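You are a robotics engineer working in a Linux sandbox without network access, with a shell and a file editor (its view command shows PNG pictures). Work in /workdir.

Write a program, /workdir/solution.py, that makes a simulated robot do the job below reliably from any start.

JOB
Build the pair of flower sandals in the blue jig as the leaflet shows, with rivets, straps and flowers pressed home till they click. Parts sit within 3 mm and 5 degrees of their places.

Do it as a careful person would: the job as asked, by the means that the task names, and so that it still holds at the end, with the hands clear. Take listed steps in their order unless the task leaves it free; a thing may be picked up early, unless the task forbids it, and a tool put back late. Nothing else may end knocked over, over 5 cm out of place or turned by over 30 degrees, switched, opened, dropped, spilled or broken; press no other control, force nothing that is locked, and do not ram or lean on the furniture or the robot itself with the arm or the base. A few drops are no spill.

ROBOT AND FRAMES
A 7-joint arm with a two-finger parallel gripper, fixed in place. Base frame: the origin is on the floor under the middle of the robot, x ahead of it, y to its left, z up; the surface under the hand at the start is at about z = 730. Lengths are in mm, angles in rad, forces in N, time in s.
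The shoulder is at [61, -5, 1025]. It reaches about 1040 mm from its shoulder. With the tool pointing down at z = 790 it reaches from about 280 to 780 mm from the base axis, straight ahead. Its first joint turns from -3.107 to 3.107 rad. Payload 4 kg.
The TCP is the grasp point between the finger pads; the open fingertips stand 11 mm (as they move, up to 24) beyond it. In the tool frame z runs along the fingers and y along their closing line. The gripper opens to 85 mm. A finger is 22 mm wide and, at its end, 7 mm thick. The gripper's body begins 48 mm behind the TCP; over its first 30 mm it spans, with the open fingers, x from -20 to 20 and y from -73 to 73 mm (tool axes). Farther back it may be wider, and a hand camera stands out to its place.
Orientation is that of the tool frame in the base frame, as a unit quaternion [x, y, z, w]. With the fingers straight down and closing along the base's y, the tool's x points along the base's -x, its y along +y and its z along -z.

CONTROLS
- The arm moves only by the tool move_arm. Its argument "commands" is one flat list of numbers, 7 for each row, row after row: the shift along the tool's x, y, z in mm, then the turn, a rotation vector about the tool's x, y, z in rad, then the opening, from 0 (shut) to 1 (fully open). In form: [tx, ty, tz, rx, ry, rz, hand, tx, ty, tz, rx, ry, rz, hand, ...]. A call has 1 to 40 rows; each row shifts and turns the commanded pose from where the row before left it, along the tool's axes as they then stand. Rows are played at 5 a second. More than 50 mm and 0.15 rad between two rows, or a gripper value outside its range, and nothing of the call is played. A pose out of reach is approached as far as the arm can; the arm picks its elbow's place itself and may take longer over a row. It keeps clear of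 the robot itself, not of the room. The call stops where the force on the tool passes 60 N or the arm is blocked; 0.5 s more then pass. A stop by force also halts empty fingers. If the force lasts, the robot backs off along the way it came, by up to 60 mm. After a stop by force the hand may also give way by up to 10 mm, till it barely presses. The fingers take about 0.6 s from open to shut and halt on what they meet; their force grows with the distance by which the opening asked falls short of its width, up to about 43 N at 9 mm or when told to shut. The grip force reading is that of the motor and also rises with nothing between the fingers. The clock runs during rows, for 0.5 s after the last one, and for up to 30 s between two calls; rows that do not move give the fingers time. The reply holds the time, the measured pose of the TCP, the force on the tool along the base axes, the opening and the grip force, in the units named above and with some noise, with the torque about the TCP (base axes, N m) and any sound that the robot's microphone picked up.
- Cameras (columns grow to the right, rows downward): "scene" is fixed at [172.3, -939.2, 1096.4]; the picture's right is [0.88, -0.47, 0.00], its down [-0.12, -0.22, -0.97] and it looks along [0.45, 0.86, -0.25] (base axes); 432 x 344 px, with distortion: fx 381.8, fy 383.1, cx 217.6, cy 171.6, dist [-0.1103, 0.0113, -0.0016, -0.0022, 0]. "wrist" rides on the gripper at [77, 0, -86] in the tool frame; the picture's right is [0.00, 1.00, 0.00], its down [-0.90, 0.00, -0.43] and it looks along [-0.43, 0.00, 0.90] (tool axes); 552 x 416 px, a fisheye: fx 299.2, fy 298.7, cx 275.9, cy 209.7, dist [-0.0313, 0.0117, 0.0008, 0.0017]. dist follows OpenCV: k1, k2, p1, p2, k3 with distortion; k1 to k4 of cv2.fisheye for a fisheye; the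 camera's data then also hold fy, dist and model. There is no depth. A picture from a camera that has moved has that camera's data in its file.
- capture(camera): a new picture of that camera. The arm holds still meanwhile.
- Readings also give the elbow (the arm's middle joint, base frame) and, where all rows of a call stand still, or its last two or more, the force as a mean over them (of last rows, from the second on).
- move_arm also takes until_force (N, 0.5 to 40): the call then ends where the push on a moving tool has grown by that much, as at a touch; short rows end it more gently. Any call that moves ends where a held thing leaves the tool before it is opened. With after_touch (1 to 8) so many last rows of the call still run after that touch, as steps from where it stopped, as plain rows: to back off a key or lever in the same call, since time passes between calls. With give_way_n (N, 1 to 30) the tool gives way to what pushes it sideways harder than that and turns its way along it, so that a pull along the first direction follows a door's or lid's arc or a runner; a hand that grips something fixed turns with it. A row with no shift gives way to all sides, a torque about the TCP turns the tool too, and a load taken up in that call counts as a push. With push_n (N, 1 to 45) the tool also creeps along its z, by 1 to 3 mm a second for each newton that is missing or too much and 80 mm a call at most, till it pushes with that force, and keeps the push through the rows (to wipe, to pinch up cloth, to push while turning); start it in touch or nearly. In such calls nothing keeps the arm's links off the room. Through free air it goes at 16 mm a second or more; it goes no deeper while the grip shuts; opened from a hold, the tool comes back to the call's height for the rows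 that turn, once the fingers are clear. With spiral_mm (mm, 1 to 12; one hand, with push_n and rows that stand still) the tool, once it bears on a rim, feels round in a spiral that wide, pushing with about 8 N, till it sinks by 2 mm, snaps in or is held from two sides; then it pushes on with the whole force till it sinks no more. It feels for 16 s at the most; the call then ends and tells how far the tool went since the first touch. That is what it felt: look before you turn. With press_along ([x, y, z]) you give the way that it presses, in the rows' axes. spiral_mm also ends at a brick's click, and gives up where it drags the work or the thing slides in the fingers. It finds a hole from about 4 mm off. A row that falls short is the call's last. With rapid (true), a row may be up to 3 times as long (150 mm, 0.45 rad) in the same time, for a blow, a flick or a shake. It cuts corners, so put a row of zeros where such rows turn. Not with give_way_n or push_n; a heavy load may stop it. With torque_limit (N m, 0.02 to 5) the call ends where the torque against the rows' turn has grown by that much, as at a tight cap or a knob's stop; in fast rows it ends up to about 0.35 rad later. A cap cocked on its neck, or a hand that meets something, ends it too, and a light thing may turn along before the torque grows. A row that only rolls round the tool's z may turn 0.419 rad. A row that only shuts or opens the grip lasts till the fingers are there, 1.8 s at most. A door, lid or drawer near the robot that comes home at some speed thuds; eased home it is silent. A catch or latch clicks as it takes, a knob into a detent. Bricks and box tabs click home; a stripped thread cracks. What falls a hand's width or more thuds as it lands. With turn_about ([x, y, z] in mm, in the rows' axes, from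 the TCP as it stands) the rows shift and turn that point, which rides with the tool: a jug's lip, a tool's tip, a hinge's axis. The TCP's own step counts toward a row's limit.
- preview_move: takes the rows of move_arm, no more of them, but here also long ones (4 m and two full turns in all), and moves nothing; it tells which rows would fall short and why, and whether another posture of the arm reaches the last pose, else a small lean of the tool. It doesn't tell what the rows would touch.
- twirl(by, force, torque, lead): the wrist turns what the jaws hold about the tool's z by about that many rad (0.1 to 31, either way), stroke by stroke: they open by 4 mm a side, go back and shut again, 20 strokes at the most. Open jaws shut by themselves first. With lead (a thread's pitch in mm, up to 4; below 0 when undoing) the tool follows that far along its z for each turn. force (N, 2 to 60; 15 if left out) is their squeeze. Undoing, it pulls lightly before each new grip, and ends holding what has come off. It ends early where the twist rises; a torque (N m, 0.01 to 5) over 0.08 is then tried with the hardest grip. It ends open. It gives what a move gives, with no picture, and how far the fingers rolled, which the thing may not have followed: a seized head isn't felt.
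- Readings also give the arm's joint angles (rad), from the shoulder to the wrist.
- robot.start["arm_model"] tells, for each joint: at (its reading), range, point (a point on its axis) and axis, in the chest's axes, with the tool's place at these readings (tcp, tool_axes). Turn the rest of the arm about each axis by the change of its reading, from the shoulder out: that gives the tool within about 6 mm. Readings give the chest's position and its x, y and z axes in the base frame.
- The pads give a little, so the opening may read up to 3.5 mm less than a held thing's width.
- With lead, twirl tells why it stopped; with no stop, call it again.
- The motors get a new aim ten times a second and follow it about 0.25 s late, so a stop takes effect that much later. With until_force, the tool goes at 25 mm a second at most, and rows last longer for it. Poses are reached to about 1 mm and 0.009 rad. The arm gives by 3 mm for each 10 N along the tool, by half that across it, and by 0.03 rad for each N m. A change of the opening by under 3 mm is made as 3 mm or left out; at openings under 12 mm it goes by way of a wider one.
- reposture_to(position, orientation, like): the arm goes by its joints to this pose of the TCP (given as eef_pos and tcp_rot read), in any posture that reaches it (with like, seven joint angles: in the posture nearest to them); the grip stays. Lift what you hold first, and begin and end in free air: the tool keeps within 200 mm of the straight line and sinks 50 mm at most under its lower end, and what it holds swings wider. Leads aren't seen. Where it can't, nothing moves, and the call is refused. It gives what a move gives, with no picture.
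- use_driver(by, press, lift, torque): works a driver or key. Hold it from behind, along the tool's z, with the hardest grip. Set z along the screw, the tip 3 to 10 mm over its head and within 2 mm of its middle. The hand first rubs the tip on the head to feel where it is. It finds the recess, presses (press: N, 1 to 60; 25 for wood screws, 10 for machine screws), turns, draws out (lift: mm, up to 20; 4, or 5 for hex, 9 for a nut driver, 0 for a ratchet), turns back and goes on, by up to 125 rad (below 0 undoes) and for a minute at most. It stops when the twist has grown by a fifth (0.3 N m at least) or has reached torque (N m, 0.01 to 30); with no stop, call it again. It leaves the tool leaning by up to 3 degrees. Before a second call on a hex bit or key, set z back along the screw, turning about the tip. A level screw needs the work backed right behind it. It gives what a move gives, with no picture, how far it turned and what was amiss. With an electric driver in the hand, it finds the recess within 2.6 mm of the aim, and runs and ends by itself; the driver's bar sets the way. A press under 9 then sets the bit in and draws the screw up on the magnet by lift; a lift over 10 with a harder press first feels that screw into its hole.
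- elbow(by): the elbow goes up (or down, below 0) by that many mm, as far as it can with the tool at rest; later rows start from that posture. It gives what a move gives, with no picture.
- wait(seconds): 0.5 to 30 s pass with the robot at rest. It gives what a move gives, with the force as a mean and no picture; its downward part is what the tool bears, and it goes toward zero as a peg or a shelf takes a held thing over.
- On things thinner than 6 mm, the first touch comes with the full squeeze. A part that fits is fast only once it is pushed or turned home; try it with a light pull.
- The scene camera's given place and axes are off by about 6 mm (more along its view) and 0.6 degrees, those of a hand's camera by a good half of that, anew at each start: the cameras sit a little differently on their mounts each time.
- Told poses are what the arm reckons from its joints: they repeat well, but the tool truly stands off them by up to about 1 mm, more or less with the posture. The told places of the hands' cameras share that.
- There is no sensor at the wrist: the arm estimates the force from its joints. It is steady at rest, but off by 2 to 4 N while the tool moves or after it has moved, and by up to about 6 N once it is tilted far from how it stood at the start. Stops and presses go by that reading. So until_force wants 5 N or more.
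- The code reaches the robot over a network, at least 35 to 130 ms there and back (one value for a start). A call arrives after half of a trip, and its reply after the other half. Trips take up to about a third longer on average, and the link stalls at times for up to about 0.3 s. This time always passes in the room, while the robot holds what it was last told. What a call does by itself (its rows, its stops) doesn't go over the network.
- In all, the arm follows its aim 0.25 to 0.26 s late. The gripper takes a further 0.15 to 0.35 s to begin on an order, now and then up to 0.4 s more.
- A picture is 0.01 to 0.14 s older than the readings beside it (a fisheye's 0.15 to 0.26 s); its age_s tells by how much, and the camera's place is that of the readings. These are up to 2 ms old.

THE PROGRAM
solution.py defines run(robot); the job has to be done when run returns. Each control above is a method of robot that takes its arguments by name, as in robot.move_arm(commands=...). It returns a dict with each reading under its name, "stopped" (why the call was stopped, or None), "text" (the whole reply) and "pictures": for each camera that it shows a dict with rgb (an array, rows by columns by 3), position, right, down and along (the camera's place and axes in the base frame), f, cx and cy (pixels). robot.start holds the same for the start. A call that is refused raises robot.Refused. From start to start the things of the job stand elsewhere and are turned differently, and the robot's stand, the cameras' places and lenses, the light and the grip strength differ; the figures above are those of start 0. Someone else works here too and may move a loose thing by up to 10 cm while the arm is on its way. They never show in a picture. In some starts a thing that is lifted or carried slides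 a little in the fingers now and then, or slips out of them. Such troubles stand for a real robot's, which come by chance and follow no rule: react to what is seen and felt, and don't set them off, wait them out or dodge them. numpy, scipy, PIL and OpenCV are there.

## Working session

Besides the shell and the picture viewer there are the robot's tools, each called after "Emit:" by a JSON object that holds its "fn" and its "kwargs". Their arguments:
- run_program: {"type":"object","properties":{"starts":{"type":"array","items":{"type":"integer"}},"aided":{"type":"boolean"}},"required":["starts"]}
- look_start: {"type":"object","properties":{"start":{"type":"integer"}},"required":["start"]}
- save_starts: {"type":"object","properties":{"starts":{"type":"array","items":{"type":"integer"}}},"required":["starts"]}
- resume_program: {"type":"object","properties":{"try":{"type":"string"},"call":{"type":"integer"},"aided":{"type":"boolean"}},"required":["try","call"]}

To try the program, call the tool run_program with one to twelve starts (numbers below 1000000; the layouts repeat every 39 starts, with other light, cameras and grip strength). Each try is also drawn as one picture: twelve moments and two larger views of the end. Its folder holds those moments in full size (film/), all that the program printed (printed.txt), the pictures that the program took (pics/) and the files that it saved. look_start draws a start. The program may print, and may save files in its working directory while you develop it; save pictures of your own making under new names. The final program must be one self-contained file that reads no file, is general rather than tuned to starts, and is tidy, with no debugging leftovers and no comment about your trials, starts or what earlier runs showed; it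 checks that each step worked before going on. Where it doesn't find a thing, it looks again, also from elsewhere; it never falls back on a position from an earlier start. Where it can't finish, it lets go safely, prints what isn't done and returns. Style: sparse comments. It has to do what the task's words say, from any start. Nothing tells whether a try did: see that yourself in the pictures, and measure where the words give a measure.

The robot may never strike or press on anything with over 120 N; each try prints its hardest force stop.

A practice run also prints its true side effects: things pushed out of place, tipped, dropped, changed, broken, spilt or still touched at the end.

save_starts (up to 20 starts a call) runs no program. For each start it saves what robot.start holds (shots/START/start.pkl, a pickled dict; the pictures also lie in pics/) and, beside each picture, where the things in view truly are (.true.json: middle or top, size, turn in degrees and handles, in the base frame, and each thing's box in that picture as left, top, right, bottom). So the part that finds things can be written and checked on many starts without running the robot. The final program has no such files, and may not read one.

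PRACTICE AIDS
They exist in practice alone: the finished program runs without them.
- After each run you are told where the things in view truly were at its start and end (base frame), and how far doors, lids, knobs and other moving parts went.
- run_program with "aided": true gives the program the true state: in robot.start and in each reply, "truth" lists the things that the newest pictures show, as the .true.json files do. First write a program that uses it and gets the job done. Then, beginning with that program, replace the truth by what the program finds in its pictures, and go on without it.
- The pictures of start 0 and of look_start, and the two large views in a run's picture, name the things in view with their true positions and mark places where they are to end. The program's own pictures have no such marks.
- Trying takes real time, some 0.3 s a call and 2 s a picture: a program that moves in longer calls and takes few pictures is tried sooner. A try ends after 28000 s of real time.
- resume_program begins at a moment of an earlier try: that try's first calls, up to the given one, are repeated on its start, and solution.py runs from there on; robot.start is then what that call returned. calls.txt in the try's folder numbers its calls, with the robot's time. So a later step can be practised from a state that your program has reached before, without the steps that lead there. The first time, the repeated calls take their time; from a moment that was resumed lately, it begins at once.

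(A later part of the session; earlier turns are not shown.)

```bash
cd /workdir && cat src/e_parts.py src/f_arm.py src/j_pilot.py
```

```text
# ---------------------------------------------------------------- the kit
# Part frames: x toward the toe, y to the left, z up, origin underneath. Side is +1 left, -1 right.

SOLE = np.array([
    (-62.9, 0.8), (-59.9, -11.1), (-50.4, -19.0), (-38.6, -22.6), (-26.3, -23.3), (-14.0, -21.2), (-1.8, -21.2),
    (9.8, -25.8), (21.4, -29.7), (33.8, -30.6), (46.0, -29.0), (57.9, -25.5), (67.2, -17.6), (69.8, -5.4),
    (66.0, 6.2), (57.3, 15.1), (47.3, 22.3), (36.3, 27.8), (24.2, 30.2), (11.9, 28.7), (-0.2, 26.1),
    (-12.4, 24.6), (-24.8, 24.5), (-37.1, 23.1), (-48.9, 19.6), (-59.0, 12.4)])
RIM = np.array([
    (-65.6, 35.1), (-52.5, 24.8), (-36.2, 21.0), (-19.7, 19.1), (-3.0, 17.2), (13.6, 14.9), (30.2, 14.1),
    (46.8, 16.1), (62.0, 23.2), (68.8, 38.0), (64.9, 54.1), (52.9, 65.8), (38.7, 74.7), (22.8, 79.2),
    (6.1, 78.0), (-10.5, 75.8), (-27.1, 74.1), (-43.6, 71.5), (-59.1, 65.2), (-68.1, 51.6)])
POCKET = (-3.2, 46.8)
POST = 36.8
LAYER = 8.0
# x, y, half the distance between the two slots, their length
SLOTS = {'heel strap': (-32.9, 0.0, 17.2, 12.9), 'instep strap': (-3.0, 2.0, 17.2, 14.8),
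         'toe strap': (30.9, -1.6, 22.9, 16.8)}
# The fixed things, from the middle of the jig's top.
JIG_TOP = 753.0
BOARD_Z, BENCH_Z = -14.0, -23.0
BOARD = (-256, 120, 442)
BLOCK = (-141.5, 370)
PEG = (-200.2, 55)


def sole_mesh(kind, side):
    solids, marks = [prism(mirrored(smooth(SOLE, 64), side), 0, LAYER)], []
    for x, top in ((-POST, 32), (POST, 28)):
        if kind == 'outsole':
            solids.append(lathe([(4, LAYER), (4, top - 1.5), (3, top)], (x, 0), 12))
        else:
            marks.append(ring(circle(4.45, (x, 0), 12), LAYER))
    if kind == 'footbed':
        marks += [ring(rectangle(x, side * y + s * half, length, 4), LAYER)
                  for x, y, half, length in SLOTS.values() for s in (1, -1)]
    return Mesh(solids, 2.5, marks)


def jig_mesh():
    solids = [prism(rectangle(0, 0, 173.7, 193.1), BOARD_Z, 0)]
    for side in (1, -1):
        inner = mirrored(smooth(RIM, 56), side)
        outer = inner + 2.7 * normals(inner)
        solids.append(([ring(outer, 0), ring(outer, 4.3), ring(inner, 4.3), ring(inner, 0)], False))
    return Mesh(solids, 3.0)


def band(path, low, high, order):
    n = 1.68 * normals(path, False)
    corners = [np.c_[path + s * n, edge] for s, edge in ((-1, low), (-1, high), (1, high), (1, low))]
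    return np.stack(corners, 1)[..., order], True


def tabs(half, width, height):
    return [([ring(rectangle(0, s * half, width - 1.4, 2.4), 0), ring(rectangle(0, s * half, width, 3.36), 1.5),
              ring(rectangle(0, s * half, width, 3.36), height)], True) for s in (1, -1)]


def arch_mesh(profile, tab, widths, extra=()):
    profile = np.array(profile)
    path = smooth(np.vstack([profile, profile[-2::-1] * (-1, 1)]), 23, False)
    width = np.interp(path[:, 1], (8, path[:, 1].max()), widths)
    return Mesh([band(path, -width / 2, width / 2, [2, 0, 1]), *tabs(profile[0, 0], tab, 8), *extra])


def heel_mesh():
    profile = np.array([(6, 17.25), (-1, 17.25), (-7.9, 17.0), (-14.9, 15.2), (-21.9, 10.0), (-25.7, 0)])
    path = smooth(np.vstack([profile, profile[-2::-1] * (1, -1)]), 21, False)
    return Mesh([band(path, np.full(21, 26.0), np.full(21, 39.5), [0, 1, 2]), *tabs(17.25, 11.6, 26)])


def flower_mesh():
    star = circle(1, n=24) * np.tile([13.8, 11.7, 9.9, 11.7], 6)[:, None]
    hub, heart = prism(circle(4.5, n=12), 0, 3.5), lathe([(4.7, 9.3), (4.2, 10.8), (2, 12)], n=12)
    return Mesh([hub, prism(star, 3.5, 9.3), heart], 1.5)


JIG = jig_mesh()
MESHES = {(kind, side): sole_mesh(kind, side) for kind in ('outsole', 'midsole', 'footbed') for side in (1, -1)}
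MESHES.update({(kind, 0): mesh for kind, mesh in {
    'cushion': Mesh([prism(circle(14.5, n=28), 0, 4)], 2.5, [ring(circle(4.6, n=12), 4)]),
    'rivet': Mesh([lathe([(7.8, 0), (7.8, 6.2), (5, 7.4), (2, 8)])]),
    'heel strap': heel_mesh(),
    'instep strap': arch_mesh([(17.25, 8), (17.1, 15), (16, 26), (12.8, 36.9), (7.3, 43.3), (0, 44.6)], 14.1, (13.5, 16.3)),
    'toe strap': arch_mesh([(22.9, 8), (22.5, 14), (20.3, 21.9), (15.2, 28.1), (7.9, 31), (0, 31.7)], 15.8, (15, 19),
                           [lathe([(2, 33.4), (2, 37.5)], n=8)]),
    'flower': flower_mesh()}.items()})


@dataclasses.dataclass
class Kind:
    """What is known about a sort of part."""
    count: int
    patches: list           # where the pads may take it: x, half length, z low, z high
    entry: float            # the height over its seat at which it meets the work
    presses: list           # where the fingertips press it home: x, y, z, opening
    short: float = 1.5      # the height over its seat at which it is let go
    rests: tuple = (0,)     # how it can lie: degrees tilted back about y
    turns: int = 1          # how many turns about z look alike; 0 if round
    squash: float = 0.0     # how much narrower it gets in the grip
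    clicks: bool = True
    width: float = None


SOLE_PATCHES = [(-12, 6, 0, 8), (-28, 6, 0, 8), (27, 6, 0, 8)]
SOLE_PRESSES = [(0, 0, LAYER, 0)]
KINDS = {
    'outsole': Kind(1, SOLE_PATCHES, 4.3, SOLE_PRESSES, 3, squash=11, clicks=False),
    'midsole': Kind(1, SOLE_PATCHES, 24, SOLE_PRESSES, squash=6, clicks=False),
    'footbed': Kind(1, SOLE_PATCHES, 16, SOLE_PRESSES, clicks=False),
    'cushion': Kind(2, [(0, 1, 0, 4)], 8, [(0, 0, 4, 14)], 1.8, turns=0, clicks=False, width=29),
    'rivet': Kind(4, [(0, 1, 0, 6.5)], 4, [(0, 0, 8, 0)], turns=0, width=15.9),
    'heel strap': Kind(2, [(0, 5.5, 6, 36)], 8, [(-2, 0, 39.5, 28.5), (-1, 15, 39.5, 0), (-1, -15, 39.5, 0)],
                       rests=(50,), width=38.6),
    'instep strap': Kind(2, [(0, 6.5, 0, 18)], 8, [(0, 0, 46.3, 0)], rests=(86, -86, 0), turns=2, width=37.6),
    'toe strap': Kind(2, [(0, 7, 0, 15)], 8, [(0, 0, 37.5, 0)], rests=(86, -86, 0), turns=2, width=49.1),
    'flower': Kind(2, [(0, 1, 3.5, 9.3)], 4.1, [(0, 0, 12, 0)], turns=6, width=24.8)}


def grounded(mesh, T):
    """The mesh turned as in T, with its middle over the origin and its lowest point at that level."""
    return shift(*-apply(T, mesh.centre)[:2], -apply(T, mesh.V)[:, 2].min()) @ T


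class Part:
    def __init__(self, key, T, score=0.0, evidence=0.0):
        self.key, self.pose, self.score, self.evidence = key, T, score, evidence
        self.name, self.kind, self.mesh = key[0], KINDS[key[0]], MESHES[key]
        self.inspected = False

    @property
    def centre(self):
        return apply(self.pose, self.mesh.centre)

    def turned(self, w):
        """Its pose after the turn w about its middle."""
        return shift(*self.centre) @ pose(R=rotation(w)) @ shift(*-self.centre) @ self.pose

    def to_rest(self):
        """The least turn that lays it in one of the ways that it can lie."""
        up = max((self.pose[:3, :3] @ turn(EY, rest)[:3, 2] for rest in self.kind.rests), key=lambda v: v[2])
        return unit(cross(up, EZ) + 1e-9 * EX) * np.arccos(np.clip(up[2], -1, 1))
# ---------------------------------------------------------------- the arm

class Kinematics:
    def __init__(self, start):
        model = start['arm_model']
        chest = pose(start['chest position'], np.array(start['chest axes'], float).T)
        self.at, self.limits = np.array(model['at']), np.array(model['range'])
        self.points = apply(chest, model['point'])
        self.axes = unit(np.array(model['axis']) @ chest[:3, :3].T)
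        self.tool = chest @ pose(model['tcp'], Rotation.from_matrix(np.array(model['tool_axes']).T).as_matrix())
        self.upright, points, _ = self.forward(np.zeros(7))
        self.shoulder = np.r_[points[0, :2], points[1, 2]]
        self.upper, self.fore = points[3, 2] - points[1, 2], points[5, 2] - points[3, 2]
        self.hand = self.upright[2, 3] - points[5, 2]

    def forward(self, q):
        R, t, points, axes = np.eye(3), np.zeros(3), [], []
        for point, axis, angle in zip(self.points, self.axes, q - self.at):
            points.append(R @ point + t)
            axes.append(R @ axis)
            R = R @ rotation(axis * angle)
            t = points[-1] - R @ point
        return pose(t, R) @ self.tool, np.array(points), np.array(axes)

    def follow(self, T, q, margin=0.08):
        """The joints near q that reach T, or None."""
        for _ in range(25):
            now, points, axes = self.forward(q)
            error = gap(now, T) / [300, 300, 300, 1, 1, 1]
            if np.linalg.norm(error) < 5e-4:
                return q
            J = np.vstack([cross(axes, now[:3, 3] - points).T / 300, axes.T])
            step = J.T @ np.linalg.solve(J @ J.T + 2e-4 * np.eye(6), error)
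            q = np.clip(q + step * min(1, 0.4 / np.abs(step).max()), self.limits[:, 0] + margin, self.limits[:, 1] - margin)
        return None

    def postures(self, T):
        """For each of the poses T, an easy posture with the elbow up and its awkwardness (infinite: out of reach)."""
        w = T[:, :3, 3] - self.hand * T[:, :3, 2] - self.shoulder
        cosine = (np.sum(w * w, 1) - self.upper ** 2 - self.fore ** 2) / (2 * self.upper * self.fore)
        q3, q4 = np.broadcast_arrays(np.array([0, 0.4, -0.4, 0.8, -0.8])[:, None], np.arccos(np.clip(cosine, -1, 1)))
        x, y, z = self.fore * np.sin(q4) * np.cos(q3), -self.fore * np.sin(q4) * np.sin(q3), self.upper + self.fore * np.cos(q4)
        q2 = np.arccos(np.clip(w[:, 2] / np.hypot(x, z), -1, 1)) - np.arctan2(x, z)
        q1 = np.arctan2(w[:, 1], w[:, 0]) - np.arctan2(y, x * np.cos(q2) + z * np.sin(q2))
        arm = rotations(EZ, q1) @ rotations(EY, q2) @ rotations(-EZ, q3) @ rotations(EY, q4)
        rest = arm.swapaxes(-1, -2) @ (T[:, :3, :3] @ self.upright[:3, :3].T)
        bend = np.arccos(np.clip(rest[..., 2, 2], -1, 1))
        q = np.concatenate([np.stack([q1, q2, q3, q4, -np.arctan2(s * rest[..., 1, 2], s * rest[..., 0, 2]), s * bend,
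                                      -np.arctan2(s * rest[..., 2, 1], -s * rest[..., 2, 0])], -1) for s in (1, -1)])
        size = np.abs(q)
        cost = (size[..., 2] + 4 * np.maximum(0, 0.35 - size[..., 5]) + 4 * np.maximum(0, size[..., 5] - 1.7)
                + 20 * np.maximum(0, size[..., 6] - 2.45) ** 2 + 0.5 * np.maximum(0, size[..., 4] - 1.2)
                + 4 * np.maximum(0, 0.55 - q[..., 3]) + 5 * np.maximum(0, q[..., 3] - 2.2))
        cost[np.any(size > [2.2, 2.0, 1, 2.44, 1.9, 1.92, 2.95], -1) | (cosine > 0.972)] = np.inf
        best, rows = cost.argmin(0), np.arange(len(T))
        return q[best, rows], cost[best, rows]


class Arm:
    OPEN = 85.3

    def __init__(self, robot):
        self.robot = robot
        self.kin = Kinematics(robot.start)
        self.lens = Lens(robot.start)
        self.reading = robot.start
        self.aim = self.tool
        self.asked = self.opening
        self.snapped = False

    @property
    def tool(self):
        return pose(self.reading['eef_pos'], Rotation.from_quat(self.reading['tcp_rot']).as_matrix())

    @property
    def joints(self):
        return np.array(self.reading['joint angles'], float)

    @property
    def opening(self):
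        return float(self.reading['gripper_width'])

    @property
    def force(self):
        return np.array(self.reading['force'], float)

    @property
    def squeeze(self):
        return float(self.reading['gripper_force'])

    def _play(self, poses, **options):
        rows, before = [], self.aim
        for T in poses:
            step = inv(before) @ T
            rows += [*step[:3, 3], *rotvec(step[:3, :3]), float(np.clip(self.asked / self.OPEN, 0, 1))]
            before = T
        self.reading = self.robot.move_arm(commands=[float(x) for x in rows], **options)
        text = self.reading['text']
        if 'snap' in text or 'pop' in text:
            self.snapped = text.rfind('snap') > text.rfind('pop')
        whole = not self.reading['stopped'] and 'out of reach' not in text
        self.aim = before if whole and 'push_n' not in options else self.tool
        mm, degrees = apart(self.aim, self.tool)
        if (mm > 2 or degrees > 1.5) and np.linalg.norm(self.force) < 2.5:
            self.aim = self.tool
        return whole

    def run(self, targets, step=48.0, **options):
        """Straight lines through the targets. False if the arm stopped on the way."""
        poses, before = [], self.aim
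        for T in targets:
            d = gap(before, T)
            n = int(np.ceil(max(np.linalg.norm(d[:3]) / step, np.linalg.norm(d[3:]) / 0.145, 1e-6)))
            poses += [nudge(before, d * (k + 1) / n) for k in range(n)]
            before = T
        return all(self._play(poses[k:k + 40], **options) for k in range(0, len(poses), 40))

    def rest(self, rows=2, **options):
        return self._play([self.aim] * rows, **options)

    def grip(self, opening):
        self.asked = opening
        self.rest(1)
        return self.opening

    def settle(self, T, within=0.35, tries=6):
        """Comes to T as closely as the joints' steps allow."""
        self.run([T], 15)
        for k in range(tries):
            d = gap(self.tool, T)
            if np.hypot(d[0], d[1]) < within + 0.03 * k and abs(d[2]) < 0.6:
                break
            self.aim = nudge(self.aim, np.r_[-0.6 * d[:3], 0, 0, 0])
            self.run([T])

    def rise(self, height, step=25.0):
        return self.run([shift(z=height) @ self.aim], step)

    def reposture(self, T, q):
        try:
            self.reading = self.robot.reposture_to(
                position=T[:3, 3].tolist(), orientation=Rotation.from_matrix(T[:3, :3]).as_quat().tolist(), like=q.tolist())
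        except self.robot.Refused:
            return False
        self.aim = self.tool
        return not self.reading['stopped']

    def look(self):
        self.rest(1)
        return View(self.robot.capture(camera='wrist')['pictures']['wrist'], self.lens, self.opening)


def hand_pose(p, yaw, pitch=0.0):
    """The tool pointing down at p with its camera toward yaw; pitch raises the camera."""
    return shift(*p) @ turn(EZ, yaw) @ turn(EY, -pitch) @ turn(EX, 180)


# ---------------------------------------------------------------- moving over the bench

class Trouble(Exception):
    """A try went amiss; the part is to be looked for around the place."""

    def __init__(self, what, place):
        super().__init__(what)
        self.place = np.array(place)


class Pilot(Arm):
    """The arm among the things on the table. The pose of a held part is in the tool's frame."""

    def __init__(self, robot):
        super().__init__(robot)
        self.table = None
        self.held, self.held_width, self.free_width = None, 0.0, 0.0

    @property
    def tip(self):
        return apply(self.tool, (0, 0, fingertip(self.opening)))

    def clearance(self, room, poses):
        clear = np.minimum(*(room.hand(poses, width, 0, roomy=True) for width in (self.opening, self.asked)))
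        return np.minimum(clear, room.part(self.held.mesh, poses @ self.held.pose)) if self.held else clear

    def raised(self, poses, margin):
        poses = np.array(poses)
        poses[:, 2, 3] += np.maximum(0, margin - self.clearance(Room(self.table), poses))
        return poses

    def check_hold(self):
        if self.held and (self.squeeze < 2.5 or self.opening < self.held_width - 3.5):
            self.held = None
            raise Trouble('the part left the fingers', self.tip)

    def _way(self, T, q):
        """Poses that lead to T, turning as the joints do on their way to q, and lifted over what lies between."""
        share = np.linspace(0, 1, int(np.abs(q - self.joints).max() / 0.015) + 4)
        poses = [self.kin.forward(self.joints + (q - self.joints) * s)[0] for s in share]
        first, last = gap(poses[0], self.aim), gap(poses[-1], T)
        poses = np.array([nudge(P, first + (last - first) * s) for P, s in zip(poses, share)])
        poses[:, 2, 3] = self.aim[2, 3] + (T[2, 3] - self.aim[2, 3]) * share
        margin = 14 if self.held or apart(self.aim, T)[0] < 100 else 35
        least = poses[:, 2, 3] + margin - self.clearance(Room(self.table), poses)
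        poses[:, 2, 3] = np.maximum(poses[:, 2, 3], ndimage.maximum_filter1d(least, 9))
        way = [poses[0]] * (2 if poses[0, 2, 3] > self.aim[2, 3] + 3 else 0) or [self.aim]
        for P, after in zip(poses[1:], poses[2:]):
            mm, degrees = apart(way[-1], after)
            if mm > 46 or degrees > 8:
                way.append(P)
        return way + [poses[-1]] * (2 if poses[-1, 2, 3] > T[2, 3] + 3 else 0) + [T]

    def travel(self, T, toward=None):
        """Goes to T in a posture from which the pose toward is reached too."""
        toward = T if toward is None else toward
        easy = self.kin.postures(toward[None])[0][0]
        easy = first_of(self.kin.follow(T, easy), easy)
        for attempt in range(4):
            mm, degrees = apart(self.aim, T)
            if attempt < 2:
                near = self.kin.follow(T, self.joints) if mm < 120 and degrees < 30 else None
                self.run(self._way(T, first_of(near, easy)))
            else:
                high = shift(z=110) @ T
                self.rise(max(0, high[2, 3] - self.aim[2, 3]))
                self.check_hold()
                self.reposture(high if attempt == 2 else shift(z=60) @ T, easy)
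                self.run(self._way(T, first_of(self.kin.follow(T, self.joints), easy)))
            self.check_hold()
            mm, degrees = apart(self.tool, T)
            if mm < 3 and degrees < 2:
                if attempt > 1 or (self.kin.follow(toward, self.joints) is not None and abs(self.joints[2]) < 1.2):
                    return
            else:
                self.aim = self.tool
        raise Trouble('the arm did not get there', apply(T, (0, 0, 24)))

    def aimed(self, target, distance, yaw, pitch):
        """The tool's pose from which the camera sees the target from that far."""
        R = hand_pose((0, 0, 0), yaw, pitch)[:3, :3]
        return pose(target - R @ (distance * unit((-0.21, 0, 1)) + self.lens.mount[:3, 3]), R)

    def view(self, target, distance, yaw=0, pitch=12):
        """A look at the target; yaw counts from the side that is away from the robot."""
        yaw += heading(np.asarray(target) - self.kin.shoulder)
        changes = np.array(list(itertools.product((0, 25, -25, 50, -50), range(-32, 49, 8))))
        poses = np.array([self.aimed(target, distance, yaw + a, pitch + b) for a, b in changes])
        lifted = self.raised(poses, 30)
        cost = self.kin.postures(lifted)[1] + np.abs(changes) @ (1 / 40, 1 / 12) + (lifted - poses)[:, 2, 3] / 20
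        self.travel(lifted[cost.argmin()])
        return self.look()

    def lower(self, T, step=5.0, force=6):
        """Moves to T or to a touch; returns how far above T it ended."""
        self.run([T], step, until_force=force)
        self.check_hold()
        return self.tool[2, 3] - T[2, 3]

    def take(self, part, move):
        """Closes the fingers on the part, which is no longer loose from then on."""
        squash = part.kind.squash
        self.grip(max(move.width - squash - (3.5 if squash else 4.7), 0))
        least = 0 if move.rough else move.width - 2 * squash - 6
        while self.squeeze < 12 and self.opening > least and self.asked > 0:
            self.grip(max(self.asked - 3.2, 0))
        if self.squeeze < 5 or not (move.rough or least < self.opening < move.width + 4.5):
            raise Trouble('the fingers did not close on the part', part.centre)
        self.table.loose.remove(part)
        self.held, self.held_width = Part(part.key, inv(self.tool) @ part.pose), self.opening
        self.free_width = move.width if squash else self.opening
        if squash and not move.rough:
            self.held.mesh = part.mesh.narrowed(min((self.opening + 1.5) / move.width, 1))

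    def release(self, gap=TIGHT_GAP + 1):
        """Lets go and lifts the fingers clear; returns the part where it was."""
        part, self.held = Part(self.held.key, self.tool @ self.held.pose), None
        self.grip(min(self.free_width + 2 * gap, self.OPEN))
        self.rise(max(apply(part.pose, part.mesh.V)[:, 2].max() + 16 - self.tip[2], 25), 15)
        return part


def first_of(value, otherwise):
    return otherwise if value is None else value
```

```bash
cd /workdir && cat src/g_table.py src/h_see.py
```

```text
# ---------------------------------------------------------------- the bench

class Table:
    """The fixed things, the jig and the parts, and the heights that they make up."""
    LOW, HIGH = np.array([-480, -720]), np.array([320, 720])

    def __init__(self, jig):
        self.origin, self.jig = jig[:3, 3].copy(), jig
        self.loose, self.fitted, self.mistakes = [], [], []
        self.board, self.bench = self.origin[2] + BOARD_Z, self.origin[2] + BENCH_Z
        x, y = np.meshgrid(*(np.arange(a, b) for a, b in zip(self.LOW, self.HIGH)), indexing='ij')
        z = np.where((x >= BOARD[0]) & (x <= BOARD[1] + 12) & (abs(y) <= BOARD[2]), BOARD_Z, BENCH_Z)
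        self.ground = (z + self.origin[2]).astype(np.float32)
        z[(x >= BOARD[1] - 2) & (z == BOARD_Z)] += 16
        z[(abs(x - BLOCK[0]) < 5) & (abs(abs(y) - BLOCK[1]) < 9)] += 26
        z[np.hypot(x - PEG[0], abs(y) - PEG[1]) < 10.5] += 8
        z[np.hypot(x - PEG[0], abs(y) - PEG[1]) < 4] += 5
        z += np.clip((x - 148) * 3.5, 0, np.where(abs(y) < 380, 330, 70))
        z[y > 595], z[y < -590] = 500, 0
        self.fixed = (z + self.origin[2]).astype(np.float32)

    def cell(self, P):
        ij = np.clip(P[..., :2] - (self.origin[:2] + self.LOW - 0.5), 0, self.HIGH - self.LOW - 1).astype(np.int32)
        return ij[..., 0], ij[..., 1]

    def paint(self, heights, mesh, T):
        P = apply(T, mesh.surface)
        P = P[np.argsort(P[:, 2])]
        heights[self.cell(P)] = np.maximum(heights[self.cell(P)], P[:, 2])

    def heights(self, base, without=None):
        heights = base.copy()
        self.paint(heights, JIG, self.jig)
        for part in self.loose + self.fitted:
            if part is not without:
                self.paint(heights, part.mesh, part.pose)
        return heights

    def even_under(self, P):
        levels = self.ground[self.cell(P[:, None] + 2 * np.vstack([np.eye(3)[:2], -np.eye(3)[:2]]))]
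        return np.ptp(levels) < 1

    def lies_flat(self, part):
        return self.even_under(apply(part.pose, part.mesh.V)) and np.linalg.norm(part.to_rest()) < 0.12

    def screens(self, place, without=None):
        """The parts that may hide something at the place."""
        return [(p.mesh, p.pose) for p in self.loose + self.fitted
                if p is not without and np.linalg.norm(p.centre - place) < p.mesh.radius + 70]

    def move_jig(self, jig):
        for part in self.fitted:
            part.pose = jig @ inv(self.jig) @ part.pose
        self.jig = jig

    def missing(self, key):
        return sum(p.key == key for p in self.loose + self.fitted) < KINDS[key[0]].count

    def mistaken(self, part):
        return sum(p.key == part.key and np.linalg.norm(p.centre - part.centre) < 6 for p in self.mistakes) > 1


@functools.cache
def hand_points():
    """Points on the hand as (place, share of the half width, share of the gap, share of the fingertip), fingers first."""
    def grid(xs, ys, zs):
        return list(itertools.product(xs, ys, zs))

    fingers, body = [], []
    for s in (1, -1):
        for out in (0, 1 / 3, 2 / 3, 1):
            fingers += [(x, s * 7.5 * out, z, s, s * out, 1) for x, _, z in
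                        grid((-11, -5.5, 0, 5.5, 11), [0], [0]) + grid((-11, 11), [0], (-5, -11, -18, -25, -32, -39))]
        fingers += [(x, s * y, z, s, s, 1) for x, _, z in grid((-8, -3, 3, 8), [0], (-7, -14, -22, -32)) for y in [min(14, 9.5 - z / 4)]]
        fingers += [(x, s * y, z, s, s, 1) for x, y, z in grid((-14, -7, 0, 7, 14), (0, 7, 14, 21), [-42])]
        body += [(x, s * y, z, s, s, 1) for x, y, z in grid((-14, 0, 14), (0, 13, 27), [-54])]
        body += [(x, s * y, z, s / 2, s / 2, 0) for x, y, z in grid((-18, 0, 18), (0, 16, 32, 48), (-48, -62, -76))]
    fixed = [(*xy, z) for z in np.arange(-74, -330, -17) for xy in circle(43, n=16)]
    fixed += grid((55, 70, 85, 100), (-16, 0, 16), (-78, -98, -118)) + grid((55, 70, 86), np.linspace(-45, 45, 7), (-142, -160, -178, -196))
    return np.array(fingers + body + [(*p, 0, 0, 0) for p in fixed], np.float32), len(fingers)


class Room:
    """Tests poses of the hand and of parts against the heights."""

    def __init__(self, table, without=None):
        self.table, self.heights = table, table.heights(table.fixed, without)
        self.near = cv2.dilate(self.heights, np.ones((3, 3), np.uint8))
        self.wide = cv2.dilate(self.heights, cv2.getStructuringElement(cv2.MORPH_ELLIPSE, (19, 19)))

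    def hand(self, T, width, gap, roomy=False):
        """How high the hand clears things at each pose T, while it closes by gap a side to width."""
        table, n = hand_points()
        width = np.broadcast_to(width, len(T)).astype(np.float32)
        P = np.repeat(table[None, :, :3], len(T), 0)
        P[..., 1] += width[:, None] / 2 * table[:, 3] + gap * table[:, 4]
        P[..., 2] += fingertip(width)[:, None] * table[:, 5]
        P = P @ T[:, :3, :3].swapaxes(1, 2).astype(np.float32) + T[:, None, :3, 3].astype(np.float32)
        fingers = P[:, :n, 2] - (self.wide if roomy else self.near)[self.table.cell(P[:, :n])]
        return np.minimum(fingers.min(1), (P[:, n:, 2] - self.wide[self.table.cell(P[:, n:])]).min(1) - 4)

    def part(self, mesh, T):
        """How high a part clears things at each pose T."""
        P = mesh.surface[::len(mesh.surface) // 400 + 1] @ T[..., :3, :3].swapaxes(-1, -2) + T[..., None, :3, 3]
        return np.min(P[..., 2] - self.wide[self.table.cell(P)], -1)

    def spots(self, radius, near, shoulder, count):
        """Bare places on the board, within easy reach."""
        table = self.table
        bare = cv2.distanceTransform((np.abs(self.heights - table.board) < 0.5).astype(np.uint8), cv2.DIST_L2, 5)[::5, ::5]
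        xy = np.stack(np.meshgrid(*(np.arange(a, b, 5) for a, b in zip(table.LOW, table.HIGH)), indexing='ij'), -1) + table.origin[:2]
        reach = np.linalg.norm(xy - shoulder[:2], axis=2)
        merit = (np.minimum(bare - radius, 55) - 0.03 * np.linalg.norm(xy - near[:2], axis=2)
                 - 0.25 * np.maximum(np.abs(reach - 520) - 40, 0))
        merit[bare < 0.5 * radius + 12] = -np.inf
        found = []
        while len(found) < count and np.isfinite(merit.max()):
            found.append(xy[np.unravel_index(merit.argmax(), merit.shape)])
            merit[np.linalg.norm(xy - found[-1], axis=2) < 90] = -np.inf
        return found


# ---------------------------------------------------------------- finding things

def find_jig(view, low, high, cell, yaws=(0,)):
    """The jig as one view shows it, or None."""
    relief = Relief([view], low, high, cell)
    matches = relief.matches(Template(JIG, np.eye(4), count=150), JIG_TOP, np.ones(relief.xy.shape[:2], bool), 0.15, 3, yaws)
    fits = [Fit(JIG, T, [view], [6, 6, 8, 0.015, 0.015, 0.03], (6, 5, 4, 3, 2, 1.5, 1.2, 1)) for _, T in matches]
    best = max(fits, key=lambda f: f.score, default=None)
    return best if best and best.score > 0.42 and best.share > 0.5 else None


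def calibrate(lens, views, jig):
    """Finds the lens's error from views of the jig, whose height is known; returns the jig's pose."""
    place = jig[:3, 3]
    seen = [(v, f) for v in views if (f := find_jig(v, place[:2] - 125, place[:2] + 125, 2, [heading(jig[:3, 0])]))]
    if len(seen) < 4:
        return None
    x = np.r_[np.zeros(6), place, heading(jig[:3, 0])]
    for _ in range(3):
        terms = []
        for view, found in seen:
            doubt = 3 * np.linalg.inv(found.info + 1e-6 * np.eye(6)) + np.diag([0.3, 0.3, 0.3, 0.002, 0.002, 0.002]) ** 2
            terms.append((view.tool @ lens.mount, inv(view.camera) @ found.pose, np.linalg.cholesky(np.linalg.inv(doubt)).T))

        def residuals(x):
            error, J = nudge(np.eye(4), x[:6]), shift(*x[6:9]) @ turn(EZ, x[9])
            misses = [root @ gap(J, told @ error @ local) for told, local, root in terms]
            return np.concatenate([*misses, x[:6] / [5, 5, 6, 0.006, 0.006, 0.006], [(x[8] - place[2]) / 0.1]])

        x = least_squares(residuals, x, loss='soft_l1', f_scale=2, x_scale='jac').x
        lens.error, jig = nudge(np.eye(4), x[:6]), shift(*x[6:9]) @ turn(EZ, x[9])
        seen = [(v, Fit(JIG, jig, [v], [2, 2, 2, 0.01, 0.01, 0.01], (3, 2, 1.2, 1))) for v, _ in seen]
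    return jig if np.median([f.score for _, f in seen]) > 0.45 else None


def best_views(views, p, count=3):
    """The views that show the point p best."""
    around = p + 12 * np.vstack([np.eye(3)[:2], -np.eye(3)[:2]])
    merit = [v.shows(v.project(around)).mean() * unit(v.eye - p)[2] / np.linalg.norm(v.eye - p) for v in views]
    order = np.argsort(merit)[::-1][:count]
    return [views[k] for k in order if merit[k] > 0.4 * merit[order[0]]]


def colour_of(mesh, T, views):
    """The green and blue shares, against red, of the part's upper faces; glare only raises them."""
    A, B, C = (apply(T, mesh.V[mesh.tris[:, k]]) for k in range(3))
    area, P = cross(B - A, C - A)[:, 2], (A + B + C) / 3
    total = np.cumsum(np.maximum(area, 0))
    P = P[np.searchsorted(total, (np.arange(40) + 0.5) / 40 * total[-1])]
    shares = []
    for view in views:
        uv = view.project(P)
        keep = view.shows(uv) & ~mesh.hides(apply(inv(T), view.eye), apply(inv(T), P))
        if keep.sum() > 8:
            rgb = view.sample(uv[keep]) + 1
            shares.append(np.median(rgb[:, 1:] / rgb[:, :1], axis=0))
    return np.min(shares, axis=0) if shares else np.full(2, np.nan)


def colour_fits(name, green, blue):
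    yellow = green - blue
    if name in ('cushion', 'toe strap'):
        return green < 0.82 and yellow < 0.15
    if name in ('outsole', 'instep strap'):
        return green > 0.76 and blue > 0.52 and yellow < (0.25 if name == 'outsole' else 0.3)
    return green > 0.55 and yellow > {'rivet': 0.25, 'midsole': 0.2, 'heel strap': 0}.get(name, 0.1)


@functools.cache
def templates(key, thorough):
    """The part as it usually lies or, if thorough, in all other ways."""
    mesh, kind = MESHES[key], KINDS[key[0]]
    if not thorough:
        tilts = [(rest, 0) for rest in kind.rests if rest >= 0]
        tilts += {'heel strap': [(0, 0)], 'flower': [(55, 0), (55, 30)]}.get(key[0], [])
    elif key[1]:
        tilts = [(14, spin) for spin in (0, 90, 180, 270)] + [(28, 90), (28, 270)]
    else:
        tilts = [(back, spin) for back in range(0, 181, 22) for spin in
                 np.linspace(0, 360 / (kind.turns or 360), int(14 * np.sin(np.radians(back)) / (kind.turns or 99)) + 1, endpoint=False)]
    return [Template(mesh, grounded(mesh, turn(EY, -back) @ turn(EZ, spin)), 360 if back else 360 / (kind.turns or 360),
                     100 if key[1] else 60) for back, spin in tilts]


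def judge(key, T, views, spread, sigmas=(3, 2, 1.5, 1.2), screens=()):
    """The part fitted from T; its evidence is the length of outline found beyond what chance gives."""
    mesh = MESHES[key]
    fit = Fit(mesh, T, views, spread, sigmas, screens=screens)
    likely = fit.share > 0.35 and colour_fits(key[0], *colour_of(mesh, fit.pose, views))
    return Part(key, fit.pose, fit.score * likely, (fit.score - 0.35) * fit.length)


def refit(table, part, views):
    """The loose part as close views show it, or None if it isn't there."""
    screens = table.screens(part.centre, part)
    starts = [(part.pose, (3, 2, 1.5, 1.2, 1, 1)), (part.pose, (7, 5, 3, 2, 1.5, 1.2, 1, 1))]
    if not table.lies_flat(part):
        starts += [(part.turned(0.17 * axis), (5, 4, 3, 2, 1.5, 1.2, 1, 1)) for axis in (EX, -EX, EY, -EY)]
    spread = [4, 4, 3, 0.15, 0.15, 0.15]
    seen = max((judge(part.key, T, views, spread, sigmas, screens) for T, sigmas in starts), key=lambda p: p.score)
    if table.lies_flat(seen):
        level = judge(part.key, seen.turned(seen.to_rest()), views, [2, 2, 2, 0.002, 0.002, 0.05], (2, 1.5, 1.2, 1), screens)
        seen = level if level.score > seen.score - 0.03 else seen
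    return seen if seen.score > 0.5 else None


def detect(table, views, low, high, keys, thorough):
    """The parts of the given kinds that the views show between two corners, apart from those already known."""
    low, high = np.maximum(low, table.origin[:2] + (-275, -580)), np.minimum(high, table.origin[:2] + (140, 580))
    if np.any(high - low < 10):
        return []
    relief = Relief(views, low - 70, high + 70)
    inside = np.all((relief.xy >= low) & (relief.xy <= high), axis=2)
    taken = cv2.dilate(table.heights(table.ground), np.ones((3, 3), np.uint8))
    under = taken[table.cell(relief.xy)]
    on_board = np.abs(under - table.board) < 1
    floors = [(table.board, on_board), (table.board - 5, ndimage.minimum_filter(under, 9) < table.board - 1)]
    floors += [(z, np.abs(under - z - 1.5) < 3.6) for z in (table.board + LAYER, *(table.origin[2] + LAYER * np.arange(4)))]
    candidates = []
    for key in keys:
        kind = KINDS[key[0]]
        matches = [match for template in templates(key, thorough)
                   for floor, allowed in floors + [(table.board + 8, on_board)] * (key[0] == 'cushion')
                   for match in relief.matches(template, floor, allowed & inside, 0.4, 2 if thorough else 2 * kind.count + 2)]
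        spread = [4, 4, 4, 0.2, 0.2, 0.2] if thorough else [4, 4, 3, 0.1, 0.1, 0.2] if kind.turns else [4, 4, 2, 0.03, 0.03, 0.01]
        for _, T in sorted(matches, key=lambda m: -m[0])[:40 if thorough else 6 * kind.count + 4]:
            candidates.append(judge(key, T, best_views(views, apply(T, MESHES[key].centre)), spread))
    found = []
    for part in sorted(candidates, key=lambda p: -p.evidence):
        P = apply(part.pose, part.mesh.surface)
        if part.score > 0.48 and np.mean(P[:, 2] < taken[table.cell(P)] - 3) < 0.2:
            found.append(part)
            for d in ((0, 0, 4), (2, 0, 4), (-2, 0, 4), (0, 2, 4), (0, -2, 4)):
                table.paint(taken, part.mesh, shift(*d) @ part.pose)
    return found


def take_stock(table, views, low, high, wanted=None):
    """Forgets the loose parts that the views show to be gone, and adds the missing ones that they show."""
    for part in list(table.loose):
        near = best_views(views, part.centre)
        if near and np.all((part.centre[:2] > low) & (part.centre[:2] < high)):
            fit = Fit(part.mesh, part.pose, near, [2, 2, 2, 0.05, 0.05, 0.05], (2, 1.5), screens=table.screens(part.centre, part))
            if fit.share > 0.6 and fit.score < 0.45:
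                table.loose.remove(part)
    for thorough in (False, True):
        keys = [key for key in MESHES if table.missing(key) and (not thorough or key == wanted)]
        for part in detect(table, views, low, high, keys, thorough) if keys else []:
            if table.missing(part.key) and not table.mistaken(part):
                table.loose.insert(0 if part.key == wanted and part.score > 0.6 else len(table.loose), part)
```

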